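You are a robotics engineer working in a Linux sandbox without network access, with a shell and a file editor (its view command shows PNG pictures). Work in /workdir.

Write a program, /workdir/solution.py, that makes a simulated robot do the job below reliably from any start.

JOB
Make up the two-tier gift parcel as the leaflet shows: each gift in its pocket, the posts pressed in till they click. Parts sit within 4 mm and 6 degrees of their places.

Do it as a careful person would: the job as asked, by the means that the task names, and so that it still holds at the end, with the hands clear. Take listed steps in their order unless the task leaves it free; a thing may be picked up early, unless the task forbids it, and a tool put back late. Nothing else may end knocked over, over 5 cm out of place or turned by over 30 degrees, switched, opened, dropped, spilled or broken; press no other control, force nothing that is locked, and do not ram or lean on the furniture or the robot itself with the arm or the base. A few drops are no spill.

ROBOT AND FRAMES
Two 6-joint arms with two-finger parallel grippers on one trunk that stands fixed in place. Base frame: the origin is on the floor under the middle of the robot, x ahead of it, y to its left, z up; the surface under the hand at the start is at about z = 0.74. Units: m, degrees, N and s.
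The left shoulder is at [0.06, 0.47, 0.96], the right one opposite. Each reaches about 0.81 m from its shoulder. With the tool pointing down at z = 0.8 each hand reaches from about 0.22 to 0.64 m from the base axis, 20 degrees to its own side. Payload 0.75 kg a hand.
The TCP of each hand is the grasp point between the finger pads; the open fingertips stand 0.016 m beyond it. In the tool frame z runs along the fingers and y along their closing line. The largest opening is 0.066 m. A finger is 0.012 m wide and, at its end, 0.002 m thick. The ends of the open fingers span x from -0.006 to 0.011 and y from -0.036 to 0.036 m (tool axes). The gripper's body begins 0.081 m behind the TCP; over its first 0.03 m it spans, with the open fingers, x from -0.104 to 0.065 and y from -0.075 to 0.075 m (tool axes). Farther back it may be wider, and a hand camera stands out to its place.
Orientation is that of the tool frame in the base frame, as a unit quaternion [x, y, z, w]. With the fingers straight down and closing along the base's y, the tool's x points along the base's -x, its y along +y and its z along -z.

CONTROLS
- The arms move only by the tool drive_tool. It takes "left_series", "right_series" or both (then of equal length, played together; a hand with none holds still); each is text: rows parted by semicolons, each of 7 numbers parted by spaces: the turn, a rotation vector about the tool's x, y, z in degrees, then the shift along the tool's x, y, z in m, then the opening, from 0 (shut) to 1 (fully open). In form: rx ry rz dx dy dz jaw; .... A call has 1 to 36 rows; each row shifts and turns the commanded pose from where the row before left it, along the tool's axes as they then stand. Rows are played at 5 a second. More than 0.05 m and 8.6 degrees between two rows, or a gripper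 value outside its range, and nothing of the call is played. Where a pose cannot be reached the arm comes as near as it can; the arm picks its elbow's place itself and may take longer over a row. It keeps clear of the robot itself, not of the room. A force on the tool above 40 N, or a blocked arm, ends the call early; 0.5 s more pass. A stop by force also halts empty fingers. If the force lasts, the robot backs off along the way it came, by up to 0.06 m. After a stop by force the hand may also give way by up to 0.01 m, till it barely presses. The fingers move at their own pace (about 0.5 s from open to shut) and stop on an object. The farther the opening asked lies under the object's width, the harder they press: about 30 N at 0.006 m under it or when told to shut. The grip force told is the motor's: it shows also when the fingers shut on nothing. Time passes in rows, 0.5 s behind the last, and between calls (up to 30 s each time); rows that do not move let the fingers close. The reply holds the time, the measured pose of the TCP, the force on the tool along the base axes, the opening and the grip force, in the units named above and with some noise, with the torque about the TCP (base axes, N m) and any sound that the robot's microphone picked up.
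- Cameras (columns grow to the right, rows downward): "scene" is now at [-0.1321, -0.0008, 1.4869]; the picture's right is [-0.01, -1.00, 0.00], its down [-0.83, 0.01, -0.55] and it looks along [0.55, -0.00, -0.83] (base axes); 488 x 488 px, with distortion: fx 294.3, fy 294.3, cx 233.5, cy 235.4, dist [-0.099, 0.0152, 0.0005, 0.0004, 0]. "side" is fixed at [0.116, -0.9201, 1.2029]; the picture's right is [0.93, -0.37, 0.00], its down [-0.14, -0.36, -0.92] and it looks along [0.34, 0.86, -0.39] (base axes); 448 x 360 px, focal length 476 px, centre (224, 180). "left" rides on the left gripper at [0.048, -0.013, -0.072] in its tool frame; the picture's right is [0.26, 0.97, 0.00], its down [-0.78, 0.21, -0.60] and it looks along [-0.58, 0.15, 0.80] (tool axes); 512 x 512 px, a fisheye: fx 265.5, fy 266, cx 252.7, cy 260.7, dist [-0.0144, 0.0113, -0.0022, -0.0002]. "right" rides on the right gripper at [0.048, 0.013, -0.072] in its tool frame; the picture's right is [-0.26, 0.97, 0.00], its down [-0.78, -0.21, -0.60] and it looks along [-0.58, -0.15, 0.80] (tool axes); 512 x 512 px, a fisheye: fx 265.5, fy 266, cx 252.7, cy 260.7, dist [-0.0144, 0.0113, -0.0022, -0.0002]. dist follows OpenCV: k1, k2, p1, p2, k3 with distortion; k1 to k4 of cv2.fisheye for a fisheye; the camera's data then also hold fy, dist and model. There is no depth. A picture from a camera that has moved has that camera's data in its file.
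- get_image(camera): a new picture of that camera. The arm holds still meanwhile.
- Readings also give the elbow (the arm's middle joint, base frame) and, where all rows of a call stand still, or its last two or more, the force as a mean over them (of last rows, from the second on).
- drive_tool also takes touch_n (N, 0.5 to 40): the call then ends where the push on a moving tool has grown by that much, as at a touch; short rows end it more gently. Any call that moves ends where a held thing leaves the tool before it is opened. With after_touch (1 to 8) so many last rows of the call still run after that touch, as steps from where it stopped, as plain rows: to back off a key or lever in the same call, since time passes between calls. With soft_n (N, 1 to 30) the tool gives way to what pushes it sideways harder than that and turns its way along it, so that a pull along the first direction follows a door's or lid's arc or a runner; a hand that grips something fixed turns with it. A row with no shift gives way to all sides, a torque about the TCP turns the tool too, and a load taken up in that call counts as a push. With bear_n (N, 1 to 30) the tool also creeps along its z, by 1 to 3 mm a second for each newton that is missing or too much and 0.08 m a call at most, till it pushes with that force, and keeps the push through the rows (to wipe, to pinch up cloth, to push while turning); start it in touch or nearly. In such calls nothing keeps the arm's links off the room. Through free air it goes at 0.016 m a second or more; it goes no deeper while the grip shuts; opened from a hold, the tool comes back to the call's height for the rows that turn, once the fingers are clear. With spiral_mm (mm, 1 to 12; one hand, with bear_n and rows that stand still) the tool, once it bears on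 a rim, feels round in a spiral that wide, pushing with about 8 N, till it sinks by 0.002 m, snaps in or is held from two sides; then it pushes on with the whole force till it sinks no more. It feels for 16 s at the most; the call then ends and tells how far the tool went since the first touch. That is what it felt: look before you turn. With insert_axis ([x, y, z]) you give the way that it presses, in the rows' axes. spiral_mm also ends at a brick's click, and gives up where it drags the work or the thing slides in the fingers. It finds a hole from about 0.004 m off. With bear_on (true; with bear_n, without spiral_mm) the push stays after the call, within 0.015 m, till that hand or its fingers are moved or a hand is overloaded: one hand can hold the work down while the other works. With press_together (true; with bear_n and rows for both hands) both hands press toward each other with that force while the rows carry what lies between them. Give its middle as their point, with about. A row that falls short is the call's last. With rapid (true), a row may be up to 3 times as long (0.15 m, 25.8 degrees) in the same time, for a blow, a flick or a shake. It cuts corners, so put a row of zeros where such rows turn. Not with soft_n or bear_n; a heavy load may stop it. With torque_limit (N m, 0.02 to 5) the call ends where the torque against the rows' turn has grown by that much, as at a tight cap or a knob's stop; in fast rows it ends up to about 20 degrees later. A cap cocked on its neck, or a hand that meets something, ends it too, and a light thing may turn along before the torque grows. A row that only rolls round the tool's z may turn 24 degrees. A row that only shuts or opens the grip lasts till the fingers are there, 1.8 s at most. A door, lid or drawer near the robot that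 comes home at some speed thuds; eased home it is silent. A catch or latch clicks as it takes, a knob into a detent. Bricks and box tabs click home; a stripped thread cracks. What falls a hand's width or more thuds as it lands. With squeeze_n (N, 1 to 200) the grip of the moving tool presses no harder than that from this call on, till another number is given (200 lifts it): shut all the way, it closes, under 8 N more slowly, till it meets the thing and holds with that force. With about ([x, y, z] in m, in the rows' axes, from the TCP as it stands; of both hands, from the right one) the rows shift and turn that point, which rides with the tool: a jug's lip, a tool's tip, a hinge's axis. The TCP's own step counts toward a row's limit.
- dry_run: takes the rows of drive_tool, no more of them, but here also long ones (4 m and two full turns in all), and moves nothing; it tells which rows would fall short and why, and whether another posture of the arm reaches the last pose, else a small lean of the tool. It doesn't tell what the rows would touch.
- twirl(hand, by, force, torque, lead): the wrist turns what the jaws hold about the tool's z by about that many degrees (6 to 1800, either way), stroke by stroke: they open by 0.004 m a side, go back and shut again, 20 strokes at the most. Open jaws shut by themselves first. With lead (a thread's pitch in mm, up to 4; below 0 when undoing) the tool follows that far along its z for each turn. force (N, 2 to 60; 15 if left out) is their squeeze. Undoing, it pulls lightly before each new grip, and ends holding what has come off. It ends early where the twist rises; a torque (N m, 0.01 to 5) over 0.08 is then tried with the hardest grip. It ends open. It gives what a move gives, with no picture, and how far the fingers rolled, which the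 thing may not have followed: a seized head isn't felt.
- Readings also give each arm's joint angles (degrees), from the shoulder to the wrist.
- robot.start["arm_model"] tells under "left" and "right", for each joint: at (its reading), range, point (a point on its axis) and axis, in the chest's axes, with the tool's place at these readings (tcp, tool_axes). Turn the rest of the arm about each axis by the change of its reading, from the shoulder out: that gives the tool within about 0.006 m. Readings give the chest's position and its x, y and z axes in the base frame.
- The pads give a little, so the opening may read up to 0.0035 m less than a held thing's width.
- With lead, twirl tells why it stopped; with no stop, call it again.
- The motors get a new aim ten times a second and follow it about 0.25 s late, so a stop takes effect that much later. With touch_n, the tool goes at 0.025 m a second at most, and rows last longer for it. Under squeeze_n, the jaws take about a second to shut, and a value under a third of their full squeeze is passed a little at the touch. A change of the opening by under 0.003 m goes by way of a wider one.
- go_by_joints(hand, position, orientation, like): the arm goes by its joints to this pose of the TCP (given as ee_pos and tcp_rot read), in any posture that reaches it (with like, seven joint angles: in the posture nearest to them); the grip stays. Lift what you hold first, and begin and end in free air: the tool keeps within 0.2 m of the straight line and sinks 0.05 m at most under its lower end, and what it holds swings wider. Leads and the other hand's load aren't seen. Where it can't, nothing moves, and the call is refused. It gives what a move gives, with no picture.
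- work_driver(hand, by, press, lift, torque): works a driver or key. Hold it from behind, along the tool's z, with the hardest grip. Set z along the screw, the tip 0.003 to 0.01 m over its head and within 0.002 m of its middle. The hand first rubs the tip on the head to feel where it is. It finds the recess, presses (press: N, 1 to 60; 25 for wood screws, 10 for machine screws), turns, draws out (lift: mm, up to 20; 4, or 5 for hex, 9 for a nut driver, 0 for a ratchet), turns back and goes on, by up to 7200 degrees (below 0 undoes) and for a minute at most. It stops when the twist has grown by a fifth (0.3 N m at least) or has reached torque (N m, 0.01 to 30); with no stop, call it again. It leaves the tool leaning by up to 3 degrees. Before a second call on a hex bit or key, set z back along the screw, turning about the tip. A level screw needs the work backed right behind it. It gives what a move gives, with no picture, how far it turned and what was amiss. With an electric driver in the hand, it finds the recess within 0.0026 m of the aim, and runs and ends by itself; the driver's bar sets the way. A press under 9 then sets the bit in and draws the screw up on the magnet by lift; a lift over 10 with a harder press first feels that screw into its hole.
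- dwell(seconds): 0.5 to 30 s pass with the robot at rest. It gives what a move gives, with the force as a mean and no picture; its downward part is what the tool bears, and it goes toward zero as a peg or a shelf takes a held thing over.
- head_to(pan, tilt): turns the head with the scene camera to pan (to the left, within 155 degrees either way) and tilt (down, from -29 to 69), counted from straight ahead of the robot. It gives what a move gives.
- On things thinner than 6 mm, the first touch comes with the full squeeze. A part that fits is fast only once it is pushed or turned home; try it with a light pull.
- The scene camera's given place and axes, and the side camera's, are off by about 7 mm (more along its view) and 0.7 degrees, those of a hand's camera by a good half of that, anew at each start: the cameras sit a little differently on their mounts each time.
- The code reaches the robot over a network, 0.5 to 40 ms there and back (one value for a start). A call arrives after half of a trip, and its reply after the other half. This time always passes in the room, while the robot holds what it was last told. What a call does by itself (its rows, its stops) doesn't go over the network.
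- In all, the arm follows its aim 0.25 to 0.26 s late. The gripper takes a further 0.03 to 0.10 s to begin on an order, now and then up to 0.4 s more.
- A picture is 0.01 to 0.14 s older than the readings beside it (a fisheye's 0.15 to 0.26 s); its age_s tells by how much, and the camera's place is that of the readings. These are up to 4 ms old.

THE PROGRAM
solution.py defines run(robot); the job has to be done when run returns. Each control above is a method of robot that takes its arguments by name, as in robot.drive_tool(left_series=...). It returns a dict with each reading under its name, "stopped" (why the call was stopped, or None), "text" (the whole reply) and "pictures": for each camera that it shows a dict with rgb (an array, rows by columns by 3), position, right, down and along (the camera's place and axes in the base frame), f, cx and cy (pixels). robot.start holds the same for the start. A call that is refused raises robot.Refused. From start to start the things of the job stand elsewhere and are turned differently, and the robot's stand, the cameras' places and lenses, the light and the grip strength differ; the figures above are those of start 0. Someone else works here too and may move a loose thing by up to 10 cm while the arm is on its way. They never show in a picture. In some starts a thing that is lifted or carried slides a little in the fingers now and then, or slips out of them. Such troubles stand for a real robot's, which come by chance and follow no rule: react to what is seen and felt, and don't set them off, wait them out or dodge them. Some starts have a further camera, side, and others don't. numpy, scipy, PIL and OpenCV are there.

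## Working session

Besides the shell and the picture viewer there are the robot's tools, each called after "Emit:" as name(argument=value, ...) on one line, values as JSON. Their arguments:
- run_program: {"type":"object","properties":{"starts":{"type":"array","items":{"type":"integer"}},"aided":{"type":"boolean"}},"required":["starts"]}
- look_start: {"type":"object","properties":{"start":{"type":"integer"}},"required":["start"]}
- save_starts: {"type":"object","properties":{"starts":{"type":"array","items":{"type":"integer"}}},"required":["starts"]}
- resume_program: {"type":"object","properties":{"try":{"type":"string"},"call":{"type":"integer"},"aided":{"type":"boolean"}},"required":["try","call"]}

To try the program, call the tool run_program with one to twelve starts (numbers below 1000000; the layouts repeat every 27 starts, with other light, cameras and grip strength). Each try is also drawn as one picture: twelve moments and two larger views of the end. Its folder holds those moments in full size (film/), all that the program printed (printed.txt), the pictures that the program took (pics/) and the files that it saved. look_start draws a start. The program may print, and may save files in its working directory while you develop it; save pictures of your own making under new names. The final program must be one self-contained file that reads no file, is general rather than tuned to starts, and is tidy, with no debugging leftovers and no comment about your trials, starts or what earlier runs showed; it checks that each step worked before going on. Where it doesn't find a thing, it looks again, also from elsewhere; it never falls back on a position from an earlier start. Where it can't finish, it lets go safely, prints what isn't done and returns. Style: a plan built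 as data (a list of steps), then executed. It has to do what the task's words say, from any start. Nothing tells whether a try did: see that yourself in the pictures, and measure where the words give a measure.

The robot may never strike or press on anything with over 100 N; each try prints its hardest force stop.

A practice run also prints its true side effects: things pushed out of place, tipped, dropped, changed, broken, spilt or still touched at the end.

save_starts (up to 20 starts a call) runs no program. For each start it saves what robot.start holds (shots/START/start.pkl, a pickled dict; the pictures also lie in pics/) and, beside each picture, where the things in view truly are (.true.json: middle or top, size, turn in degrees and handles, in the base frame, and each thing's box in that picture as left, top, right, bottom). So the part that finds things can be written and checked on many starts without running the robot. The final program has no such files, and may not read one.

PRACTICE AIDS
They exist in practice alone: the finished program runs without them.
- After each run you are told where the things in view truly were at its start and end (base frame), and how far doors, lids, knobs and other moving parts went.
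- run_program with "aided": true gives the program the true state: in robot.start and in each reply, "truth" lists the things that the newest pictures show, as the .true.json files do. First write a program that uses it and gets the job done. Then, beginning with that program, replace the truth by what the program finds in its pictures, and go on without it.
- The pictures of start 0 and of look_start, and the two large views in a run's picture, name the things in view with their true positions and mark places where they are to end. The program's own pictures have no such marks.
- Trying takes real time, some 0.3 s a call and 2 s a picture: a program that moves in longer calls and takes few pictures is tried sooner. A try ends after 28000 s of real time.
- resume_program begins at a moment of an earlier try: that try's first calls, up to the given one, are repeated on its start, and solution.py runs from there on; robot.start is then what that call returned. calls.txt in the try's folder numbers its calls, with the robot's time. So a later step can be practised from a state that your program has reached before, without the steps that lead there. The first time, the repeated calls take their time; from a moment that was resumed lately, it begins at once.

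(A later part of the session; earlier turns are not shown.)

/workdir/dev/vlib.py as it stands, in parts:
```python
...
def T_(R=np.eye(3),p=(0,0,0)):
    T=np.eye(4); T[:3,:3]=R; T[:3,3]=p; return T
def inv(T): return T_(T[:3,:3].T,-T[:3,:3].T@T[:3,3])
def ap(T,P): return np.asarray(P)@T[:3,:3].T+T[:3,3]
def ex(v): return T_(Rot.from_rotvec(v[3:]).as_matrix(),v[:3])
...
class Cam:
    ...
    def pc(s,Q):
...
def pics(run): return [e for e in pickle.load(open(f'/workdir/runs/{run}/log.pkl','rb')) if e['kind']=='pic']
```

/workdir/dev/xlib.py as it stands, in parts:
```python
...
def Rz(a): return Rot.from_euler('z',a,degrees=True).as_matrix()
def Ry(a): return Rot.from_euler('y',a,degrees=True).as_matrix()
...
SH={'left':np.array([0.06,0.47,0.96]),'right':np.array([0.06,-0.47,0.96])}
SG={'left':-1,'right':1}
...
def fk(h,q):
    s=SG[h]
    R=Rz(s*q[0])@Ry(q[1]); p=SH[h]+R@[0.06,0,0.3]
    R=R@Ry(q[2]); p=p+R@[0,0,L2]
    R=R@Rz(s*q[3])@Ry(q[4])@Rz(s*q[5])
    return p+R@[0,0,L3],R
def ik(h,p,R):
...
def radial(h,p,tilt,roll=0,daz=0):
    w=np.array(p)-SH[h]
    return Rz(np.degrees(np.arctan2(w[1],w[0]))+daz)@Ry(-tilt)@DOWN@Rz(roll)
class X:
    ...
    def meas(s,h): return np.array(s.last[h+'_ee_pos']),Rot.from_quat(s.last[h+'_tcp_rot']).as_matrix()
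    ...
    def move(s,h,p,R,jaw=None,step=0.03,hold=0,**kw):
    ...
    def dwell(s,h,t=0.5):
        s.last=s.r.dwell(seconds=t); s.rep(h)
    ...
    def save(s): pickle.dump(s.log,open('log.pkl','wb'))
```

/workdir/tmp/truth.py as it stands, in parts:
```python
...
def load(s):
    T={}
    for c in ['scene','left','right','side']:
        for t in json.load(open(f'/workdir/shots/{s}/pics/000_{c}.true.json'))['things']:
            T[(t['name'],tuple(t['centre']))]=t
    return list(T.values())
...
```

Emit:
run_program(starts=[21,4,9], aided=true)

```text
start 21: the program ran to its end; ended at 209 s after 132 calls; force stops 0; side effects: none; picture: runs/007_start21/film.png
truly, at the start (base frame, m): large rattan tray middle [0.484, 0.006, 0.756], turned -92.0 degrees; tea carton middle [0.634, 0.12, 0.778], turned 171.0 degrees; coffee carton middle [0.436, 0.235, 0.786], turned 51.0 degrees; date carton middle [0.617, 0.364, 0.786], turned -4.0 degrees; small jam jar middle [0.631, 0.285, 0.776], turned 17.0 degrees; small honey jar middle [0.564, 0.492, 0.768], turned -99.0 degrees; small jam jar middle [0.302, 0.073, 0.768], turned -16.0 degrees; small honey jar middle [0.362, 0.494, 0.768], turned -44.0 degrees; small rattan tray middle [0.387, -0.3, 0.764], turned -90.0 degrees; sweet carton middle [0.318, -0.093, 0.767], turned 22.0 degrees; sweet carton middle [0.319, 0.148, 0.767], turned -145.0 degrees; sweet carton middle [0.487, 0.377, 0.775], turned 20.0 degrees; sweet carton middle [0.543, 0.355, 0.775], turned -29.0 degrees; sweet carton middle [0.686, 0.49, 0.767], turned -103.0 degrees; greeting sign middle [0.507, -0.395, 0.771], turned -90.0 degrees; rattan arch middle [0.602, -0.3, 0.8], turned -90.0 degrees
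truly, at the end (base frame, m): large rattan tray middle [0.484, 0.006, 0.756], turned -92.0 degrees; tea carton middle [0.634, 0.12, 0.778], turned 171.0 degrees; coffee carton middle [0.436, 0.235, 0.786], turned 51.0 degrees; date carton middle [0.617, 0.364, 0.786], turned -4.0 degrees; small jam jar middle [0.631, 0.285, 0.776], turned 17.0 degrees; small honey jar middle [0.564, 0.492, 0.768], turned -99.0 degrees; small jam jar middle [0.302, 0.073, 0.768], turned -16.0 degrees; small honey jar middle [0.362, 0.494, 0.768], turned -44.0 degrees; small rattan tray middle [0.387, -0.3, 0.764], turned -90.0 degrees; sweet carton middle [0.318, -0.093, 0.767], turned 22.0 degrees; sweet carton middle [0.319, 0.148, 0.767], turned -145.0 degrees; sweet carton middle [0.487, 0.377, 0.775], turned 20.0 degrees; sweet carton middle [0.543, 0.355, 0.775], turned -29.0 degrees; sweet carton middle [0.686, 0.49, 0.767], turned -103.0 degrees; greeting sign middle [0.507, -0.395, 0.771], turned -90.0 degrees; rattan arch middle [0.602, -0.3, 0.8], turned -90.0 degrees
  0.15  0.27 -0.01] F [-7.8, 7.4, -0.4] w 0.0661 0.1 None []
l 192.7 cmd [0.425  0.107  0.9636] err [ -1.9  -1.2 -17.9] [ 1.2   1.64 -0.25] dq [ 0.11  1.93  0.11  0.33 -0.04 -0.16] F [-0.4, -0.2, -3.2] w 0.0661 0.1 None []
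l 196.1 cmd [0.3318 0.0935 0.9729] err [ 0.6 -2.9 -4.1] [0.66 0.73 0.08] dq [-0.03  1.11 -1.04  1.    0.61 -0.87] F [3.0, -4.4, -1.0] w 0.0661 0.0 None []
l 200.7 cmd [ 0.3492 -0.001   0.9651] err [-1.2  2.4  1.9] [0.03 0.11 0.18] dq [ 0.03 -0.53  0.46  0.1   0.22  0.07] F [-3.4, 8.6, -0.5] w 0.0661 0.0 None []
l 203.3 cmd [ 0.4211 -0.0277  0.9508] err [-3.  -2.1  2.2] [-0.08  0.31 -0.14] dq [ 0.26  0.08 -0.6   0.28  0.64  0.08] F [-7.7, 9.9, -2.9] w 0.0661 0.0 None []
l 206.7 cmd [0.35 0.3  1.  ] err [ 1.  -4.5 -3.1] [-0.23  0.69 -0.57] dq [ 0.25  1.01 -0.56  0.56  0.03 -0.44] F [5.8, -3.3, 1.0] w 0.0661 0.1 None []
l 208.8 cmd [0.3  0.5  1.05] err [ 1.9 -3.7 -5.4] [-1.03  0.69 -0.23] dq [ 0.15  0.87  0.34  0.94 -0.39 -0.13] F [4.6, -0.3, 0.9] w 0.0661 0.0 None []
............................................................................................................................................................................................................................................................................................................................................................................................................................................................................................................................................................................................................................................................................................................................................................................................................................................................................................................................................................................................................................................................................................................................................................................................................................................................................................................................................................................................................................................................................................................................................................

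start 4: the program ran to its end; ended at 215 s after 132 calls; force stops 0; side effects: none; picture: runs/007_start4/film.png
truly, at the start (base frame, m): large rattan tray middle [0.431, -0.053, 0.756], turned -89.0 degrees; tea carton middle [0.507, 0.32, 0.786], turned -3.0 degrees; coffee carton middle [0.646, 0.241, 0.778], turned -117.0 degrees; date carton middle [0.479, 0.166, 0.786], turned 9.0 degrees; small jam jar middle [0.37, 0.334, 0.776], turned 119.0 degrees; small honey jar middle [0.596, -0.074, 0.768], turned -47.0 degrees; small jam jar middle [0.384, 0.256, 0.776], turned 34.0 degrees; small honey jar middle [0.396, 0.468, 0.768], turned 105.0 degrees; small rattan tray middle [0.337, -0.35, 0.764], turned -90.0 degrees; sweet carton middle [0.518, 0.262, 0.775], turned 143.0 degrees; sweet carton middle [0.505, 0.43, 0.754], turned 169.0 degrees; sweet carton middle [0.415, 0.128, 0.775], turned 98.0 degrees; sweet carton middle [0.267, -0.084, 0.767], turned -17.0 degrees; sweet carton middle [0.471, 0.215, 0.775], turned 87.0 degrees; greeting sign middle [0.457, -0.445, 0.771], turned -90.0 degrees; rattan arch middle [0.552, -0.35, 0.8], turned -90.0 degrees
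truly, at the end (base frame, m): large rattan tray middle [0.431, -0.053, 0.756], turned -89.0 degrees; tea carton middle [0.507, 0.32, 0.786], turned -3.0 degrees; coffee carton middle [0.646, 0.241, 0.778], turned -117.0 degrees; date carton middle [0.479, 0.166, 0.786], turned 9.0 degrees; small jam jar middle [0.37, 0.334, 0.776], turned 119.0 degrees; small honey jar middle [0.596, -0.074, 0.768], turned -47.0 degrees; small jam jar middle [0.384, 0.256, 0.776], turned 34.0 degrees; small honey jar middle [0.396, 0.468, 0.768], turned 105.0 degrees; small rattan tray middle [0.337, -0.35, 0.764], turned -90.0 degrees; sweet carton middle [0.518, 0.262, 0.775], turned 143.0 degrees; sweet carton middle [0.505, 0.43, 0.754], turned 169.0 degrees; sweet carton middle [0.415, 0.128, 0.775], turned 98.0 degrees; sweet carton middle [0.267, -0.084, 0.767], turned -17.0 degrees; sweet carton middle [0.471, 0.215, 0.775], turned 87.0 degrees; greeting sign middle [0.457, -0.445, 0.771], turned -90.0 degrees; rattan arch middle [0.552, -0.35, 0.8], turned -90.0 degrees
0.3  -0.66] F [4.9, -6.0, 0.6] w 0.0658 0.1 None []
l 200.0 cmd [ 0.4157 -0.0144  0.8895] err [-1.5 -1.   5.1] [-0.33 -0.35 -0.84] dq [ 0.16 -0.65  0.3   0.04 -0.1  -0.7 ] F [-7.3, 9.7, -2.3] w 0.0658 0.1 None []
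l 202.3 cmd [0.4263 0.0172 0.9342] err [  0.4   0.1 -14.4] [ 1.06  1.21 -0.48] dq [-0.26  1.64 -0.46  0.97  0.24 -1.22] F [6.6, -7.0, -0.7] w 0.0658 0.1 None []
l 206.0 cmd [0.3971 0.0456 0.9798] err [ -0.6  -0.3 -15.1] [ 0.95  1.16 -0.59] dq [-0.13  1.53  0.18  0.79 -0.04 -1.1 ] F [0.2, -1.1, -2.9] w 0.0658 0.1 None []
l 209.6 cmd [ 0.2718 -0.0469  0.927 ] err [-0.4  1.8  6.4] [-0.44 -0.31 -0.67] dq [-0.12 -1.06  0.63  0.36 -0.28 -1.01] F [-1.4, 6.8, -0.2] w 0.0658 0.0 None []
l 212.7 cmd [0.35 0.3  1.  ] err [ 1.4 -1.9 -8.9] [-0.23  1.26 -0.46] dq [-0.33  1.4   0.14  0.85 -0.55 -0.98] F [0.3, -0.2, -4.0] w 0.0658 0.1 None []
l 214.8 cmd [0.3  0.5  1.05] err [ 5.5 -1.3 -7.4] [-1.15  0.8  -0.46] dq [-0.37  1.72  0.01  1.03 -0.78 -0.89] F [2.5, 0.6, -2.6] w 0.0658 0.0 None []
............................................................................................................................................................................................................................................................................................................................................................................................................................................................................................................................................................................................................................................................................................................................................................................................................................................................................................................................................................................................................................................................................................................................................................................................................................................................................................................................................................................................................................................................................................................................................................

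start 9: the program ran to its end; ended at 208 s after 132 calls; force stops 0; side effects: none; picture: runs/007_start9/film.png
truly, at the start (base frame, m): large rattan tray middle [0.482, -0.095, 0.756], turned -90.0 degrees; tea carton middle [0.703, 0.205, 0.778], turned 165.0 degrees; coffee carton middle [0.331, 0.017, 0.778], turned -6.0 degrees; date carton middle [0.552, 0.417, 0.778], turned 94.0 degrees; small jam jar middle [0.464, 0.446, 0.768], turned 134.0 degrees; small honey jar middle [0.426, 0.299, 0.776], turned -97.0 degrees; small jam jar middle [0.604, 0.082, 0.776], turned -29.0 degrees; small honey jar middle [0.622, -0.011, 0.768], turned -106.0 degrees; small rattan tray middle [0.383, -0.393, 0.764], turned -91.0 degrees; sweet carton middle [0.668, 0.377, 0.754], turned 56.0 degrees; sweet carton middle [0.592, 0.192, 0.775], turned 129.0 degrees; sweet carton middle [0.366, 0.22, 0.775], turned 142.0 degrees; sweet carton middle [0.331, 0.081, 0.775], turned -50.0 degrees; sweet carton middle [0.614, 0.265, 0.775], turned 66.0 degrees; greeting sign middle [0.502, -0.49, 0.771], turned -91.0 degrees; rattan arch middle [0.598, -0.397, 0.8], turned -91.0 degrees
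truly, at the end (base frame, m): large rattan tray middle [0.482, -0.095, 0.756], turned -90.0 degrees; tea carton middle [0.703, 0.205, 0.778], turned 165.0 degrees; coffee carton middle [0.331, 0.017, 0.778], turned -6.0 degrees; date carton middle [0.552, 0.417, 0.778], turned 94.0 degrees; small jam jar middle [0.464, 0.446, 0.768], turned 134.0 degrees; small honey jar middle [0.426, 0.299, 0.776], turned -97.0 degrees; small jam jar middle [0.604, 0.082, 0.776], turned -29.0 degrees; small honey jar middle [0.622, -0.011, 0.768], turned -106.0 degrees; small rattan tray middle [0.383, -0.393, 0.764], turned -91.0 degrees; sweet carton middle [0.668, 0.377, 0.754], turned 56.0 degrees; sweet carton middle [0.592, 0.192, 0.775], turned 129.0 degrees; sweet carton middle [0.366, 0.22, 0.775], turned 142.0 degrees; sweet carton middle [0.331, 0.081, 0.775], turned -50.0 degrees; sweet carton middle [0.614, 0.265, 0.775], turned 66.0 degrees; greeting sign middle [0.502, -0.49, 0.771], turned -91.0 degrees; rattan arch middle [0.598, -0.397, 0.8], turned -91.0 degrees
6  0.4  -0.  ] F [-3.4, 3.8, -2.1] w 0.0662 0.1 None []
l 192.9 cmd [0.3888 0.0543 0.9068] err [ -0.9  -1.2 -10.4] [ 0.92  0.87 -0.43] dq [ 0.1   1.45 -0.59 -0.04  0.48 -0.14] F [4.2, -5.2, -1.5] w 0.0662 0.1 None []
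l 196.9 cmd [5.113e-01 3.000e-04 9.221e-01] err [-1.7  0.2  6.3] [-0.11 -0.03  0.16] dq [ 0.12 -0.72  0.12 -0.26  0.44  0.52] F [-5.7, 5.1, -0.8] w 0.0662 0.1 None []
l 199.5 cmd [0.3625 0.044  0.9847] err [ 1.4  0.1 -9.6] [1.07 0.36 0.16] dq [ 0.04  1.1  -0.12 -0.55  0.01  0.36] F [6.3, -6.1, 0.1] w 0.0662 0.1 None []
l 203.2 cmd [0.5314 0.0795 0.9523] err [-2.8 -0.2  5.2] [-0.17 -0.1  -0.38] dq [ 0.1  -0.74  0.34  0.19  0.31 -0.25] F [-7.8, 5.9, -1.2] w 0.0662 0.1 None []
l 205.8 cmd [0.35 0.3  1.  ] err [ 2.2 -4.3 -1.7] [-0.23  0.34 -0.46] dq [ 0.22  0.93 -0.74  0.38 -0.01 -0.32] F [4.1, -3.2, 0.6] w 0.0662 0.0 None []
l 207.9 cmd [0.3  0.5  1.05] err [ 1.4 -1.7 -4.7] [-1.15  0.69 -0.11] dq [-0.42  0.82  0.24  1.05 -0.23 -0.58] F [3.6, -0.2, -1.2] w 0.0662 0.1 None []
............................................................................................................................................................................................................................................................................................................................................................................................................................................................................................................................................................................................................................................................................................................................................................................................................................................................................................................................................................................................................................................................................................................................................................................................................................................................................................................................................................................................................................................................................................................................................................
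```

```bash
cd /workdir/dev; cat > tfit.py <<'E'
from vlib import *
from scipy.optimize import least_squares
PL=dict(jp=60,jy=-50,jr=23,cp=66,cy=34,cw=29,ch=18,hx=112,hy0=6,hy1=62,hr=4.5,dep=18,ox=129,oy=84)
PS=dict(cp=38,cy=11,cw=15,ch=15,hx=112,hy0=-28,hy1=28,hr=4.5,ax=112,ay=0,ar=5.5,dep=18,sy=-30,sw=35.5,sh=2,ox=128,oy=46)
def circ(x,y,r,n):
    a=np.arange(n)*2*np.pi/n; N=np.c_[np.cos(a),np.sin(a)]
    return [x,y]+r*N,-N
def rect(x,y,w,h,nw,nh):
    P=[];N=[]
    for s in(-1,1):
        for t in np.linspace(-.85,.85,nw): P.append([x+t*w,y+s*h]);N.append([0,-s])
        for t in np.linspace(-.8,.8,nh) if nh>1 else [0]: P.append([x+s*w,y+t*h]);N.append([-s,0])
    return np.array(P),np.array(N,float)
def pockets(p):
    if 'jp' in p:
        return [('c',p['jp']*i,p['jy'],p['jr'],p['jr'],1) for i in(-1.5,-.5,.5,1.5)]+[('r',p['cp']*i,p['cy'],p['cw'],p['ch'],1) for i in(-1,0,1)]+[('c',s*p['hx'],y,p['hr'],p['hr'],0) for s in(-1,1) for y in(p['hy0'],p['hy1'])]
    return [('r',p['cp']*i,p['cy'],p['cw'],p['ch'],1) for i in range(-2,3)]+[('c',s*p['hx'],y,p['hr'],p['hr'],0) for s in(-1,1) for y in(p['hy0'],p['hy1'])]+[('c',s*p['ax'],p['ay'],p['ar'],p['ar'],0) for s in(-1,1)]+[('r',0,p['sy'],p['sw'],p['sh'],0)]
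def inside(k,xy,m=0):
    d=np.abs(xy-[k[1],k[2]])
    return np.hypot(*d.T)<k[3]+m if k[0]=='c' else (d[:,0]<k[3]+m)&(d[:,1]<k[4]+m)
def model(p):
    P=[];N=[];I=[]
    for i,k in enumerate(pockets(p)):
        a,n=circ(*k[1:4],32 if k[5] else 10) if k[0]=='c' else rect(*k[1:5],int(k[3]/2.5),max(1,int(k[4]/2.5)))
        for z in (0,-p['dep'])[:1+k[5]]:
            P.append(np.c_[a,np.full(len(a),z)]);N.append(np.c_[n,0*n[:,0]]);I+=[i]*len(a)
    a,n=rect(0,0,p['ox'],p['oy'],20,12); P.append(np.c_[a,0*a[:,0]]);N.append(np.c_[-n,0*n[:,0]]);I+=[-1]*len(a)
    return np.vstack(P)/1000,np.vstack(N),np.array(I)
def kinds(p,eye):
    P,N,I=model(p); K=np.full(len(P),-1); pk=pockets(p)
    d=eye-P
    def at(z): return (P+d*((z-P[:,2])/d[:,2])[:,None])[:,:2]*1000
    top=P[:,2]==0
    for i,k in enumerate(pk):
        m=I==i
        if k[5]:
            K[m&top&inside(k,at(-p['dep']/1000),-1.5)]=0
            K[m&top&(((d*N).sum(1)/d[:,2])>0.2)]=1
            K[m&~top&inside(k,at(0),-3)]=0
        else: K[m]=1
    r=np.abs(at(0.008))
    K[(I==-1)]=2
    K[(r[:,0]>p['ox']-2.5)|(r[:,1]>p['oy']-2.5)]=-1
    return K
def samp(im,uv):
    uv=uv.astype(np.float32)
    if uv.ndim==2: return cv2.remap(im,uv[None],None,cv2.INTER_LINEAR)[0]
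    return cv2.remap(im,uv,None,cv2.INTER_LINEAR)
def prep(cam):
    im=cam.rgb.astype(np.float32); cam.im=cv2.GaussianBlur(im,(0,0),0.6)
    b=cv2.GaussianBlur(im,(0,0),1.2); r,g,bl=b[...,0],b[...,1],b[...,2]
    cam.green=np.clip(((g-r)/(g+10)-0.1)/0.12,0,1)*(g>bl)
    mx=b.max(2); mn=b.min(2)
    dark=(mx<105)&(mx-mn<0.2*mx+8)
    dark=cv2.morphologyEx(dark.astype(np.uint8),cv2.MORPH_OPEN,np.ones((5,5)))
    n,lab,st,_=cv2.connectedComponentsWithStats(dark)
    big=(st[:,4]>3000); big[0]=False
    cam.ok=1-cv2.dilate(big[lab].astype(np.float32),np.ones((9,9)))
def coarse(cam,p,T):
    xs,ys=np.meshgrid(np.arange(-146,147,6.),np.arange(-p['oy']-16,p['oy']+17,6.)); xy=np.c_[xs.ravel(),ys.ravel()]
    g=(np.abs(xy[:,0])<p['ox'])&(np.abs(xy[:,1])<p['oy'])
    P=np.c_[xy,0*xy[:,0]]/1000
    eye=inv(T)[:3,3]; lo=(P+(P-eye)*p['dep']/1000/eye[2])[:,:2]*1000
    for k in pockets(p):
        if k[5]: g&=~(inside(k,xy)&inside(k,lo))
    lab=g*2.-1
    S=((cam.green*2-1)*cam.ok).astype(np.float32)
    S2=cv2.GaussianBlur(S,(0,0),3)
    best=max(((samp(S2,cam.pc(ap(ex(np.radians([0,0,0,a,b,c]))@T,P)))@lab,a,b,c) for a in np.arange(-9,9.1,1.5) for b in np.arange(-9,9.1,1.5) for c in(-3,0,3)))
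    return ex(np.radians([0,0,0,*best[1:]]))@T
def match(cam,p,T,reach):
    P,N,I=model(p); K=kinds(p,inv(T)[:3,3])
    uv=cam.pc(ap(T,P)); t=cam.pc(ap(T,P+1e-4*np.cross(N,[0,0,1])))-uv; n=np.c_[-t[:,1],t[:,0]]; n/=np.linalg.norm(n,axis=1)[:,None]
    n*=np.sign(((cam.pc(ap(T,P+1e-4*N))-uv)*n).sum(1))[:,None]
    s=np.arange(-reach-1.5,reach+1.51,0.5); xy=uv[:,None]+n[:,None]*s[None,:,None]
    pr=samp(cam.im,xy); ok=samp(cam.ok,xy).min(1)>0.9
    d=pr[:,4:]-pr[:,:-4]; s=s[2:-2]
    r=np.where((K==1)[:,None],-d[...,1],d[...,0])
    r=r*np.where((K==1)[:,None],samp(cam.green.astype(np.float32),xy)[:,:-4]>0.5,1)
    j=(r*np.exp(-0.3*(s/reach)**2))[:,1:-1].argmax(1)+1; i=np.arange(len(j))
    a,b,c=r[i,j-1],r[i,j],r[i,j+1]
    off=s[j]+0.25*(a-c)/np.minimum(a-2*b+c,-1e-6)
    good=ok&(K>=0)&(b>8)&(b>=a)&(b>=c)
    idx=np.where(good)[0]
    return idx,(uv+n*off[:,None])[idx],n[idx],np.where(K[idx]==2,0.3,1)
def res(cam,P,T,m): return ((cam.pc(ap(T,P[m[0]]))-m[1])*m[2]).sum(1)*m[3]
def fit(cam,p,T,reaches=(7,5,3,2,2)):
    P=model(p)[0]
    for reach in reaches:
        m=match(cam,p,T,reach)
        if len(m[0])<20: return T,m,9
        v=least_squares(lambda v:np.r_[res(cam,P,T@ex(v),m),v*10],np.zeros(6),loss='cauchy',f_scale=reach/6).x
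        T=T@ex(v)
    return T,m,np.median(np.abs(res(cam,P,T,m)))
if __name__=='__main__':
  out=[]
  for run in ('007_start21','007_start4','007_start9'):
    for i,e in enumerate(pics(run)):
        if e['cam']=='scene': continue
        small=26<=i<36
        tr=[t for t in e['truth'] if t['name'].startswith('small rattan' if small else 'large')][0]
        W=T_(Rz(tr['yaw']),np.array(tr['centre'])+[0,0,0.008])
        cam=Cam(e['pic']); prep(cam); p=PS if small else PL
        T,m,r=fit(cam,p,coarse(cam,p,inv(cam.T)@W))
        E=W@inv(T); 
        if i%6==0 or r>0.5: print(run,i,len(m[0]),round(r,2),np.round((E[:3,3]-cam.T[:3,3])*1000,1),np.round(np.degrees(Rot.from_matrix(E[:3,:3]@cam.T[:3,:3].T).as_rotvec()),1))
        out.append((run,i,small,T,W,r))
  pickle.dump(out,open('fits.pkl','wb'))
E
time python3 tfit.py
```

```text
007_start21 0 282 0.32 [-13.7   2.5   0.3] [-3.9 -0.4  0.2]
007_start21 6 262 0.2 [-1.9 -2.7  9. ] [-4.5 -1.4 -0.6]
007_start21 12 275 0.21 [-6.4 -5.5  1.4] [-3.   0.8  2.2]
007_start21 18 203 0.39 [-9.3 -1.5  3.5] [-2.3 -2.1 -1.4]
007_start21 24 218 0.32 [-10.3  -0.8   5.2] [-3.5 -2.6 -0.8]
007_start21 30 171 0.12 [3.4 3.8 6.7] [-2.7 -0.2 -0.2]
007_start21 36 216 0.23 [-4.2 -3.8 -8.8] [ 1.4 -2.2 -0.4]
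007_start21 42 269 0.15 [-5.3 -6.1 -4. ] [ 1.4 -1.5 -0.6]
007_start21 48 247 0.23 [-2.3 -5.3 -7. ] [ 1.  -2.1 -0.8]
007_start21 54 229 0.35 [-4.5 -5.5 -5.5] [ 1.8 -2.2 -0.6]
007_start21 60 286 0.21 [-1.4 -4.8 -5.3] [ 0.8 -2.3 -0.9]
007_start4 0 246 0.31 [-9.9 -3.9  7.3] [-1.  -3.1  1.6]
007_start4 6 281 0.32 [-5.8 -1.9  8.6] [ 0.  -1.1  3. ]
007_start4 12 237 0.28 [-0.3 -2.9  9.9] [ 0.4 -0.8  3.1]
007_start4 18 208 0.33 [-6.   3.1  9.6] [0.6 0.5 3. ]
007_start4 24 246 0.39 [-6.2 -3.1  8. ] [-0.  -1.3  2.9]
007_start4 30 83 0.11 [-9.9  2.  11.4] [-0.6 -0.6  3.1]
007_start4 36 260 0.17 [-12.5 -12.1   0.9] [-2.5 -1.5  0.1]
007_start4 42 267 0.24 [-4.  -7.2  6.8] [-2.2 -1.4 -0.2]
007_start4 48 191 0.41 [ -3.8 -17.3   4.8] [-0.7 -1.   0.2]
007_start4 54 261 0.29 [-11.6  -9.3   3.5] [-2.4 -2.1  0.6]
007_start4 60 278 0.31 [-9.7 -7.8  6. ] [-1.9 -2.4  1.1]
007_start9 0 210 0.24 [-6.7 -6.   7.2] [-1.3 -0.8  2.3]
007_start9 6 129 0.15 [-11.8  -6.6   8.6] [-0.5 -0.3  2.9]
007_start9 12 163 0.26 [ 1.2 -8.1 10. ] [-0.4  0.8  3.1]
007_start9 18 188 0.18 [-3.2 -5.1  6.6] [-1.5  0.1  2.6]
007_start9 24 177 0.21 [ 4.4 -6.5  7.8] [0.1 1.5 3.6]
007_start9 30 158 0.16 [ 4.8 -3.  15.7] [1.2 3.5 2.7]
007_start9 36 227 0.26 [-12.2  -4.1   1.5] [ 1.2 -2.6 -1.4]
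007_start9 42 177 0.16 [-11.4   2.2   3.4] [ 1.5 -2.2 -1.8]
007_start9 48 239 0.35 [-14.6  -2.5   2. ] [ 2.1 -2.9 -1.3]
007_start9 54 172 0.34 [-4.4  1.3  8.4] [ 2.5 -2.8 -1.3]
007_start9 60 277 0.19 [0.3 0.8 8.3] [ 1.3 -2.  -1.6]
real	0m21.464s
user	0m21.089s
sys	0m0.536s
```

```bash
cd /workdir/dev; cat > t2.py <<'E'
from tfit import *
F=pickle.load(open('fits.pkl','rb')); LL={r:pics(r) for r in set(f[0] for f in F)}
out=[]
for small,p,fixed in((False,PL,'jp'),(True,PS,'hx')):
    if small: PS['hx']=PL['hx']
    keys=[k for k in p if k!=fixed]
    V=[]
    for f in F:
        if f[2]==small:
            cam=Cam(LL[f[0]][f[1]]['pic']); V.append([cam,f[3],f])
    for it in range(3):
        H=np.zeros((len(keys),)*2); g=np.zeros(len(keys)); P=model(p)[0]; rs=[]
        dP=[model({**p,k:p[k]+1e-4})[0] for k in keys]
        for v in V:
            cam=v[0]; prep(cam); T,m,r=fit(cam,p,v[1],(3,2)); v[1]=T; rs.append(r); del cam.im,cam.green,cam.ok
            r0=res(cam,P,T,m); w=1/(1+(r0/0.4)**2)
            A=np.array([(res(cam,P,T@ex(e*1e-6),m)-r0)/1e-6 for e in np.eye(6)]).T
            B=np.array([(res(cam,Q,T,m)-r0)/1e-4 for Q in dP]).T
            AA=A.T@(A*w[:,None])
            B=B-A@np.linalg.solve(AA,A.T@(B*w[:,None]))
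            H+=B.T@(B*w[:,None]); g+=B.T@(w*r0)
            if it==2: out.append((*v[2][:3],T,v[2][4],AA))
        for k,d in zip(keys,np.linalg.solve(H,-g)): p[k]+=d
        print(np.mean(rs),{k:round(float(x),2) for k,x in p.items()})
pickle.dump(out,open('fits2.pkl','wb'))
E
time python3 t2.py
```

```text
0.25914608563446634 {'jp': 60.0, 'jy': -49.0, 'jr': 23.21, 'cp': 65.99, 'cy': 34.1, 'cw': 29.13, 'ch': 18.19, 'hx': 112.06, 'hy0': 6.32, 'hy1': 62.35, 'hr': 4.6, 'dep': 15.39, 'ox': 128.9, 'oy': 83.83}
0.0959622911557317 {'jp': 60.0, 'jy': -48.54, 'jr': 23.24, 'cp': 66.0, 'cy': 34.47, 'cw': 29.18, 'ch': 18.21, 'hx': 112.09, 'hy0': 6.67, 'hy1': 62.74, 'hr': 4.63, 'dep': 15.2, 'ox': 128.66, 'oy': 83.58}
0.08636250965874682 {'jp': 60.0, 'jy': -48.18, 'jr': 23.25, 'cp': 66.01, 'cy': 34.8, 'cw': 29.19, 'ch': 18.22, 'hx': 112.1, 'hy0': 6.99, 'hy1': 63.08, 'hr': 4.65, 'dep': 15.16, 'ox': 128.44, 'oy': 83.33}
0.17988587477734483 {'cp': 37.98, 'cy': 22.12, 'cw': 15.07, 'ch': 15.02, 'hx': 112.1, 'hy0': -17.49, 'hy1': 38.52, 'hr': 4.26, 'ax': 112.05, 'ay': 10.51, 'ar': 5.32, 'dep': 13.39, 'sy': -19.5, 'sw': 35.62, 'sh': 1.99, 'ox': 127.98, 'oy': 57.77}Traceback (most recent call last):
  File "/workdir/dev/t2.py", line 23, in <module>
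    for k,d in zip(keys,np.linalg.solve(H,-g)): p[k]+=d
                        ~~~~~~~~~~~~~~~^^^^^^
    r = gufunc(a, b, signature=signature)
    raise LinAlgError("Singular matrix")
numpy.linalg.LinAlgError: Singular matrix

real	0m21.940s
user	0m20.396s
sys	0m1.987s
```

```bash
cd /workdir/dev; sed -i "s/^PL=.*/PL=dict(jp=60,jy=-48,jr=23.2,cp=66,cy=35,cw=29.2,ch=18.2,hx=112,hy0=7,hy1=63,hr=4.6,dep=15,ox=128,oy=83)/; s/^PS=.*/PS=dict(cp=38,cy=11.6,cw=15,ch=15,hx=112,hy0=-28,hy1=28,hr=4.3,ax=112,ay=0,ar=5.3,dep=13.4,sy=-30,sw=35.6,sh=2,ox=128,oy=46)/" tfit.py; sed -i "s/if k!=fixed/if k not in (fixed,'jy','ay')/; s/if small: PS.*/pass/" t2.py; python3 t2.py | sed -n '3p;6p'
cat > t3.py <<'E'
from tfit import *
F=pickle.load(open('fits2.pkl','rb')); LL={r:pickle.load(open(f'/workdir/runs/{r}/log.pkl','rb')) for r in set(f[0] for f in F)}
def frames(h,q):
    s=SG[h]; A=[];O=[]
    R=Rz(s*q[0]); p=SH[h]; A.append(s*R[:,2]);O.append(p)
    R=R@Ry(q[1]); A.append(R[:,1]);O.append(p); p=p+R@[0.06,0,0.3]
    R=R@Ry(q[2]); A.append(R[:,1]);O.append(p); p=p+R@[0,0,L2]
    R=R@Rz(s*q[3]); A.append(s*R[:,2]);O.append(p)
    R=R@Ry(q[4]); A.append(R[:,1]);O.append(p)
    R=R@Rz(s*q[5]); A.append(s*R[:,2]);O.append(p)
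    return np.array(A),np.array(O),T_(R,p+R@[0,0,L3])
def grav(h,q):
    A,O,T=frames(h,q)
    ms=[(2,0.8,(O[1]+O[2])/2),(3,0.7,(O[2]+O[3])/2),(5,0.15,O[3]+T[:3,2]*0.05),(6,0.6,ap(T,[-0.01,0,-0.09]))]
    return np.array([sum(np.cross(c-O[j],[0,0,-9.81*m])@A[j] for n,m,c in ms if j<n) for j in range(6)])
np.set_printoptions(precision=2,suppress=True,linewidth=200)
def data(run,h):
    D=[]; log=LL[run]; idx=[i for i,e in enumerate(log) if e['kind']=='pic']
    for f in F:
        e=log[idx[f[1]]] if f[0]==run else None
        if e and e['cam']==h and not f[2]:
            cam=Cam(e['pic']); r=e['reply']
            tool=T_(Rot.from_quat(r[h+'_tcp_rot']).as_matrix(),r[h+'_ee_pos'])
            q=ik(h,tool[:3,3],tool[:3,:3]); qc=ik(h,*log[idx[f[1]]-1]['cmd'])
            D.append(dict(q=q,dq=q-qc,M=inv(tool)@cam.T,T=f[3],W=f[4],g=grav(h,q),cam=cam.T,H=f[5]))
    M=ex(np.mean([lg(d['M']) for d in D],0))
    for d in D:
        t=d['cam']@inv(M); d['q']=ik(h,t[:3,3],t[:3,:3])
    return D,M
if __name__=='__main__':
 for run in sorted(LL):
  for h in SH:
    D,M=data(run,h)
    print(run,h,lg(M)*1000,np.std([lg(d['M']) for d in D],0)*1000)
    for name,use in(('off',[1,0,0]),('grav',[1,1,0]),('back',[1,1,1])):
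        def f(x,raw=False):
            o=[]
            for d in D:
                q=d['q']+x[12:18]+use[1]*x[18:24]*d['g']+use[2]*x[24:30]*np.tanh(d['g']/0.05)
                e=lg(inv(frames(h,q)[2]@ex(x[6:12])@M@d['T'])@d['W']@ex(x[:6]))
                o.append(np.r_[e[:3]*1000,np.degrees(e[3:])*3])
            if raw: return np.array(o)/[1,1,1,3,3,3]
            return np.r_[np.ravel(o),x[:6]/[.001,.001,.003,1e-4,1e-4,.005]*.5,x[6:12]/[.004,.004,.004,.007,.007,.007]*.5,x[12:]/2*.5]
        x=least_squares(f,np.zeros(30)).x
        print('  ',name,f(x,True).std(0), *(('W',x[:3]*1000,'M',x[6:9]*1000,np.degrees(x[9:12]),'\n      ',x[12:18],x[18:24],x[24:]) if name=='back' else ()))
E
time python3 t3.py
```

```text
0.08369732962462371 {'jp': 60.0, 'jy': -48.0, 'jr': 23.25, 'cp': 66.01, 'cy': 34.99, 'cw': 29.19, 'ch': 18.22, 'hx': 112.11, 'hy0': 7.15, 'hy1': 63.25, 'hr': 4.66, 'dep': 15.15, 'ox': 128.05, 'oy': 82.97}
0.10033661679432224 {'cp': 37.96, 'cy': 11.87, 'cw': 15.09, 'ch': 15.08, 'hx': 112.0, 'hy0': -28.01, 'hy1': 28.02, 'hr': 4.18, 'ax': 112.0, 'ay': 0.0, 'ar': 5.24, 'dep': 13.14, 'sy': -30.03, 'sw': 35.62, 'sh': 1.99, 'ox': 127.19, 'oy': 45.29}
007_start21 left [  48.15  -12.35  -73.33 -544.39 -418.52 1263.55] [0.5  0.32 0.2  0.91 0.81 0.8 ]
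   off [0.25 0.24 0.52 0.08 0.05 0.05]
   grav [0.29 0.19 0.51 0.07 0.05 0.04]
   back [0.29 0.19 0.51 0.07 0.05 0.05] W [-1.66 -0.92 -1.08] M [-1.04 -0.2   4.09] [-0.19 -0.18  0.01] 
       [ 0.55  0.04 -0.03 -1.75 -0.27 -0.19] [-0.   -0.02  0.15 -0.   -0.19  0.01] [-0.    0.04 -0.03  0.   -0.01 -0.05]
007_start21 right [  47.67   12.27  -72.3  -448.47 -582.46 1757.98] [0.65 0.72 0.29 1.   0.94 0.89]
   off [0.28 0.32 0.38 0.1  0.08 0.06]
   grav [0.33 0.26 0.33 0.09 0.09 0.06]
   back [0.32 0.23 0.33 0.08 0.09 0.06] W [ 2.28 -2.31 -1.56] M [ 5.1   3.15 -5.74] [0.24 0.36 0.1 ] 
       [ 1.02  0.32 -0.07 -3.88  1.34  2.44] [ 0.   -0.03 -0.01  0.16 -0.28  0.  ] [ 0.    0.32 -0.07 -0.05  0.17 -0.01]
007_start4 left [  48.42  -12.7   -73.42 -544.47 -418.27 1264.99] [0.27 0.29 0.19 1.23 0.94 0.8 ]
   off [0.31 0.15 0.51 0.07 0.07 0.04]
   grav [0.23 0.19 0.49 0.09 0.08 0.05]
   back [0.25 0.19 0.48 0.09 0.08 0.04] W [ 3.19  2.99 -0.15] M [-3.92 -1.78 -0.99] [-0.26  0.28  0.01] 
       [ 0.48 -0.24  0.19  0.51 -2.61 -0.23] [ 0.    0.04 -0.01  0.09 -0.31  0.  ] [-0.   -0.24  0.19  0.   -0.58 -0.02]
007_start4 right [  47.61   13.06  -72.29 -448.61 -583.17 1758.88] [0.53 0.57 0.27 1.14 1.28 0.86]
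   off [0.19 0.17 0.26 0.08 0.07 0.03]
   grav [0.19 0.19 0.26 0.07 0.07 0.03]
   back [0.2  0.18 0.26 0.07 0.07 0.03] W [-2.35  2.77 -0.56] M [ 2.58 -1.51 -8.22] [ 0.23 -0.23 -0.14] 
       [ 0.11  0.12 -0.37  0.44 -0.35 -3.37] [ 0.    0.01  0.02 -0.13 -0.38 -0.  ] [ 0.    0.12 -0.37  0.    0.04 -0.08]
007_start9 left [  47.91  -12.5   -73.03 -545.05 -417.75 1263.45] [0.38 0.45 0.21 1.22 1.4  0.7 ]
   off [0.21 0.27 0.61 0.06 0.05 0.04]
   grav [0.2  0.28 0.61 0.06 0.05 0.04]
   back [0.2  0.28 0.6  0.06 0.05 0.04] W [-0.82 -0.29 -3.07] M [ 5.06  0.51 -6.68] [-0.12 -0.23  0.04] 
       [ 0.62  0.09  0.35 -1.83 -0.99 -1.09] [ 0.   -0.   -0.06  0.01 -0.09 -0.01] [-0.    0.09  0.35 -0.02  0.06 -0.01]
007_start9 right [  48.13   12.21  -72.42 -448.95 -582.36 1757.82] [0.62 0.43 0.25 1.02 1.2  0.93]
   off [0.27 0.23 0.39 0.16 0.1  0.07]
   grav [0.26 0.21 0.32 0.16 0.1  0.06]
   back [0.26 0.2  0.32 0.16 0.11 0.05] W [ 1.56 -2.45 -4.07] M [ 0.76  2.12 -8.01] [-0.15 -0.28 -0.15] 
       [-1.    0.31  0.17  1.56  1.7  -3.85] [-0.   -0.03 -0.15 -0.16  0.01  0.  ] [-0.    0.31  0.17  0.01  0.    0.09]
real	0m11.261s
user	0m11.382s
sys	0m0.068s
```

```bash
cd /workdir/dev; ls -l --time-style=full-iso ../runs/007_*/{solution.py,log.pkl} | cut -c30-; cat > t4.py <<'E'
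from t3 import *
for run in sorted(LL):
  for h in SH:
    rows=[];prev=None
    for e in LL[run]:
        if e['kind']=='move' and e['h']==h:
            r=e['reply']; q=ik(h,r[h+'_ee_pos'],Rot.from_quat(r[h+'_tcp_rot']).as_matrix()); p,R=e['cmd']; qc=ik(h,p,R)
            if prev is not None:
                p0,R0=prev; rv=Rot.from_matrix(R0.T@R).as_rotvec()
                q9=ik(h,p0+(p-p0)*.8,R0@Rot.from_rotvec(rv*.8).as_matrix())
                rows.append((q-qc,qc-q9,grav(h,q)))
            prev=e['cmd']
    dq,v,g=map(np.array,zip(*rows)); s=''
    for j in range(6):
        m=np.abs(v[:,j])>1.5
        A=np.c_[np.ones(m.sum()),-np.sign(v[m,j])]
        c=np.linalg.lstsq(A,dq[m,j],rcond=None)[0]
        s+=' | %.2f b%.2f s%.2f'%(*c,(dq[m,j]-A@c).std())
    print(run[4:],h[0],s)
E
python3 t4.py
cat > e4.py <<'E'
def run(robot):
    import sys
    sys.stdout=open('out.txt','w')
    x=X(robot)
    h='right'
    p=[0.42,-0.15,0.90]; R=radial(h,p,10,20)
    x.move(h,p,R,hold=2)
    q0=ik(h,p,R)
    def qq(): return ik(h,*x.meas(h))
    for a in [0.5,1,1.5,2,2.5,2.7,2.9,3.0,3.1,3.2,3.2,3.2,3.2,2.7,2.2,1.7,1.2,0.7,0.2,-0.3,-0.5,-0.7,-0.8,-0.9,-0.9,-0.9,-3,-3,-3,0,0,0]:
        so=sys.stdout; sys.stdout=None
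        r=x.move(h,*fk(h,q0+a)); sys.stdout=so
        print('%.1f %5.2f'%(r['t'],a),np.round(qq()-q0,2),np.round(x.q(h)-q0,1),r[h+'_force'])
    for t in (1,2,4,8,16):
        so=sys.stdout; sys.stdout=None
        x.dwell(h,t); sys.stdout=so
        print(t,np.round(qq()-q0,2),x.last[h+'_force'])
    sys.stdout.flush()
E
cat xlib.py e4.py > ../solution.py
```

```text
7509 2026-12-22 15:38:33.191654357 +0000 ../runs/007_start21/log.pkl
4694 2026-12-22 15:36:08.791386213 +0000 ../runs/007_start21/solution.py
7812 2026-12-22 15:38:41.243654742 +0000 ../runs/007_start4/log.pkl
4694 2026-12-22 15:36:09.309049585 +0000 ../runs/007_start4/solution.py
7253 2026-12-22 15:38:30.299654219 +0000 ../runs/007_start9/log.pkl
4694 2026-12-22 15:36:08.585345816 +0000 ../runs/007_start9/solution.py
start21 l  | 0.08 b0.15 s0.15 | 0.62 b0.81 s0.44 | -0.50 b0.25 s0.66 | 0.19 b0.06 s0.30 | 0.60 b0.16 s0.45 | 0.04 b0.31 s0.37
start21 r  | -0.15 b0.01 s0.34 | 0.37 b0.77 s0.59 | -0.26 b0.08 s0.84 | 0.16 b-0.03 s0.47 | 0.14 b0.10 s0.52 | -0.13 b0.06 s0.42
start4 l  | -0.06 b0.05 s0.19 | 0.35 b1.11 s0.29 | -0.08 b0.45 s0.40 | 0.23 b0.10 s0.36 | 0.14 b0.35 s0.32 | -0.46 b0.12 s0.39
start4 r  | -0.05 b0.04 s0.21 | 0.41 b0.84 s0.49 | -0.12 b0.22 s0.51 | -0.16 b0.12 s0.43 | 0.05 b0.26 s0.37 | 0.16 b0.08 s0.42
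start9 l  | 0.01 b0.05 s0.18 | 0.34 b0.97 s0.35 | -0.14 b0.34 s0.39 | -0.17 b0.09 s0.37 | 0.28 b0.12 s0.26 | 0.14 b0.19 s0.35
start9 r  | -0.20 b0.04 s0.29 | 0.45 b0.73 s0.36 | -0.00 b0.35 s0.45 | 0.36 b0.16 s0.47 | 0.01 b0.26 s0.44 | -0.24 b0.10 s0.46
```

Emit:
run_program(starts=[21])

```text
start 21: the program ran to its end; ended at 60 s after 38 calls; force stops 0; side effects: none; picture: runs/008_start21/film.png
truly, at the start (base frame, m): large rattan tray middle [0.484, 0.006, 0.756], turned -92.0 degrees; tea carton middle [0.634, 0.12, 0.778], turned 171.0 degrees; coffee carton middle [0.436, 0.235, 0.786], turned 51.0 degrees; date carton middle [0.617, 0.364, 0.786], turned -4.0 degrees; small jam jar middle [0.631, 0.285, 0.776], turned 17.0 degrees; small honey jar middle [0.564, 0.492, 0.768], turned -99.0 degrees; small jam jar middle [0.302, 0.073, 0.768], turned -16.0 degrees; small honey jar middle [0.362, 0.494, 0.768], turned -44.0 degrees; small rattan tray middle [0.387, -0.3, 0.764], turned -90.0 degrees; sweet carton middle [0.318, -0.093, 0.767], turned 22.0 degrees; sweet carton middle [0.319, 0.148, 0.767], turned -145.0 degrees; sweet carton middle [0.487, 0.377, 0.775], turned 20.0 degrees; sweet carton middle [0.543, 0.355, 0.775], turned -29.0 degrees; sweet carton middle [0.686, 0.49, 0.767], turned -103.0 degrees; greeting sign middle [0.507, -0.395, 0.771], turned -90.0 degrees; rattan arch middle [0.602, -0.3, 0.8], turned -90.0 degrees
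truly, at the end (base frame, m): large rattan tray middle [0.484, 0.006, 0.756], turned -92.0 degrees; tea carton middle [0.634, 0.12, 0.778], turned 171.0 degrees; coffee carton middle [0.436, 0.235, 0.786], turned 51.0 degrees; date carton middle [0.617, 0.364, 0.786], turned -4.0 degrees; small jam jar middle [0.631, 0.285, 0.776], turned 17.0 degrees; small honey jar middle [0.564, 0.492, 0.768], turned -99.0 degrees; small jam jar middle [0.302, 0.073, 0.768], turned -16.0 degrees; small honey jar middle [0.362, 0.494, 0.768], turned -44.0 degrees; small rattan tray middle [0.387, -0.3, 0.764], turned -90.0 degrees; sweet carton middle [0.318, -0.093, 0.767], turned 22.0 degrees; sweet carton middle [0.319, 0.148, 0.767], turned -145.0 degrees; sweet carton middle [0.487, 0.377, 0.775], turned 20.0 degrees; sweet carton middle [0.543, 0.355, 0.775], turned -29.0 degrees; sweet carton middle [0.686, 0.49, 0.767], turned -103.0 degrees; greeting sign middle [0.507, -0.395, 0.771], turned -90.0 degrees; rattan arch middle [0.602, -0.3, 0.8], turned -90.0 degrees
```

```bash
cd /workdir; cat $(ls -d runs/*/ | tail -1)out.txt
```

```text
r 2.2 cmd [ 0.42 -0.15  0.9 ] err [-2.4  2.3  8.8] [ 0.5  -0.51 -0.09] dq [ 0.42 -1.08  0.01 -0.07  0.36  0.55] F [-0.1, 1.6, 2.1] w 0.0661 0.0 None []
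2.9  0.50 [ 0.69 -0.92  0.57  0.33  0.49  0.54] [ 0.7 -0.7  0.3  0.4  0.6  0.5] [0.5, 0.9, 1.9]
3.6  1.00 [ 0.84 -0.16  0.85  1.19  0.98  0.89] [ 0.9 -0.1  0.7  1.2  1.   0.8] [1.7, 0.5, 2.4]
4.4  1.50 [1.34 0.26 1.52 1.6  1.38 1.09] [1.4 0.4 1.3 1.6 1.6 1.1] [1.3, 0.7, 2.2]
5.1  2.00 [1.87 1.04 1.61 1.94 2.17 1.95] [1.9 1.1 1.6 1.9 2.1 1.9] [0.6, 0.7, 1.8]
5.9  2.50 [2.53 1.41 2.55 2.32 2.24 2.41] [2.6 1.5 2.4 2.3 2.3 2.3] [0.9, 0.9, 1.5]
6.6  2.70 [2.71 1.53 2.95 2.56 2.26 2.7 ] [2.8 1.6 2.8 2.6 2.4 2.8] [-0.8, 0.9, 2.1]
7.4  2.90 [2.81 2.06 2.92 2.92 2.64 2.74] [2.9 2.2 2.8 2.9 2.7 2.7] [-1.5, -2.1, 0.6]
8.1  3.00 [2.99 2.03 3.25 2.88 2.49 2.93] [3.  2.2 3.  2.9 2.7 2.8] [0.1, -0.6, 1.0]
8.9  3.10 [3.07 2.26 3.19 3.05 3.17 3.05] [3.1 2.4 3.  3.1 3.3 2.9] [-3.1, -2.9, 0.1]
9.6  3.20 [3.02 2.29 3.17 3.24 3.2  2.91] [3.1 2.4 3.  3.2 3.3 2.9] [-0.3, -1.0, 1.3]
10.4  3.20 [3.06 2.32 3.16 3.13 3.24 3.01] [3.1 2.4 3.  3.2 3.3 2.9] [-0.4, -0.9, 2.3]
11.1  3.20 [3.07 2.32 3.19 3.13 3.22 3.01] [3.1 2.4 3.  3.2 3.3 2.9] [-0.1, -0.3, 2.2]
11.8  3.20 [3.06 2.31 3.26 3.13 3.15 2.89] [3.1 2.4 3.  3.2 3.3 2.9] [-0.7, -0.6, 1.8]
12.6  2.70 [2.9  2.31 3.27 3.03 2.8  2.99] [2.9 2.4 3.1 3.1 3.  2.8] [-3.6, -3.4, 0.3]
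13.3  2.20 [2.27 2.32 2.55 2.51 2.62 2.04] [2.3 2.4 2.4 2.5 2.6 2. ] [-1.9, -2.0, -0.7]
14.1  1.70 [2.11 2.32 1.74 1.77 2.21 2.03] [2.1 2.4 1.7 1.9 2.3 1.9] [-3.3, -2.2, -1.4]
14.8  1.20 [1.5  2.24 1.63 1.51 1.37 1.64] [1.6 2.4 1.4 1.5 1.5 1.6] [-0.1, 0.9, -2.0]
15.6  0.70 [0.89 2.19 0.65 1.22 1.25 0.82] [1.  2.3 0.4 1.1 1.4 0.8] [0.3, 1.4, -2.2]
16.3  0.20 [0.46 1.86 0.33 0.43 0.89 0.17] [0.5 2.  0.1 0.5 1.  0.1] [-0.2, 0.6, -3.5]
17.1 -0.30 [ 0.02  1.38 -0.1  -0.1   0.09  0.09] [-0.   1.5 -0.3  0.   0.3  0. ] [-0.1, -0.1, -3.1]
17.8 -0.50 [-0.04  1.12 -0.21 -0.37 -0.2   0.03] [-0.   1.3 -0.4 -0.3 -0.  -0.1] [1.8, 2.0, -1.7]
18.6 -0.70 [-0.34  1.   -0.29 -0.6  -0.39 -0.16] [-0.3  1.1 -0.4 -0.5 -0.3 -0.2] [1.2, 1.3, -2.9]
19.3 -0.80 [-0.54  0.97 -0.86 -0.6  -0.31 -0.27] [-0.5  1.1 -1.  -0.6 -0.3 -0.4] [0.5, -0.7, -2.8]
20.0 -0.90 [-0.74  0.84 -0.84 -0.6  -0.57 -0.95] [-0.7  1.  -1.  -0.5 -0.5 -1.1] [2.7, 1.6, -2.9]
20.8 -0.90 [-0.8   0.81 -0.85 -0.46 -0.59 -1.07] [-0.8  1.  -1.  -0.5 -0.5 -1.1] [1.2, 3.2, -3.1]
21.5 -0.90 [-0.83  0.82 -0.88 -0.46 -0.56 -1.1 ] [-0.8  0.9 -1.  -0.5 -0.5 -1.1] [2.8, 2.1, -2.6]
22.5 -3.00 [-2.85 -1.53 -2.3  -2.28 -2.79 -3.  ] [-2.8 -1.4 -2.5 -2.4 -2.7 -3. ] [1.0, 0.5, -1.9]
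23.2 -3.00 [-2.8  -1.56 -2.3  -2.43 -2.97 -2.9 ] [-2.8 -1.4 -2.5 -2.4 -2.8 -3. ] [-0.1, 1.1, -2.6]
24.0 -3.00 [-2.85 -1.58 -2.64 -2.53 -2.82 -2.91] [-2.8 -1.5 -2.8 -2.6 -2.8 -3. ] [0.1, 0.7, -3.9]
25.1  0.00 [-0.43 -0.3  -0.77  0.01 -0.24 -0.34] [-0.4 -0.2 -1.   0.  -0.1 -0.4] [0.1, -0.8, 1.6]
25.9  0.00 [-0.37 -0.21 -0.82 -0.05 -0.12 -0.25] [-0.4 -0.1 -0.9  0.  -0.1 -0.4] [-0.1, -0.8, 1.6]
26.6  0.00 [-0.36 -0.24 -0.74 -0.06 -0.18 -0.24] [-0.4 -0.1 -0.9  0.  -0.1 -0.4] [0.0, 0.2, 1.7]
1 [-0.41 -0.2  -0.69  0.04 -0.16 -0.44] [-0.5, -0.9, 1.4]
2 [-0.37 -0.15 -0.65 -0.02 -0.1  -0.37] [-0.5, 0.2, 1.5]
4 [-0.35 -0.11 -0.5   0.04 -0.19 -0.39] [-0.9, -1.4, 1.1]
8 [-0.32 -0.   -0.48  0.06 -0.06 -0.36] [-1.2, -0.8, 0.4]
16 [-0.22  0.23 -0.55 -0.06  0.08 -0.21] [-0.7, 0.2, 0.9]
```

```bash
cd /workdir/dev; cat > e4.py <<'E'
def run(robot):
    import sys
    sys.stdout=None
    x=X(robot)
    h='right'
    p=[0.42,-0.15,0.90]; R=radial(h,p,10,20)
    x.move(h,p,R,hold=2)
    q0=ik(h,p,R); q=q0.copy()
    for j in (0,1,2,4):
        e=np.eye(6)[j]
        if j==1: q=q+0.5*e
        for k in range(25):
            q=q+0.06*e; x.move(h,*fk(h,q))
    p,R=fk(h,q)
    for k in range(20):
        p=p+[0.00002,0,0]; x.move(h,p,R)
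    for k in range(30):
        p=p+[0,0,-0.0005]; x.move(h,p,R)
    for k in range(30):
        p=p+[0,0,-0.002]; x.move(h,p,R,step=0.0005)
    x.save()
E
cat xlib.py e4.py > ../solution.py; python3 -c "import matplotlib; print(matplotlib.__version__)"; python3 -c "import mujoco" ; python3 -c "import numba"; which gcc cc
```

```text
Traceback (most recent call last):
  File "<string>", line 1, in <module>
    import matplotlib; print(matplotlib.__version__)
    ^^^^^^^^^^^^^^^^^
ModuleNotFoundError: No module named 'matplotlib'
Traceback (most recent call last):
  File "<string>", line 1, in <module>
    import numba
ModuleNotFoundError: No module named 'numba'
which: no gcc in (/usr/local/sbin:/usr/local/bin:/usr/sbin:/usr/bin:/sbin:/bin)
which: no cc in (/usr/local/sbin:/usr/local/bin:/usr/sbin:/usr/bin:/sbin:/bin)
```

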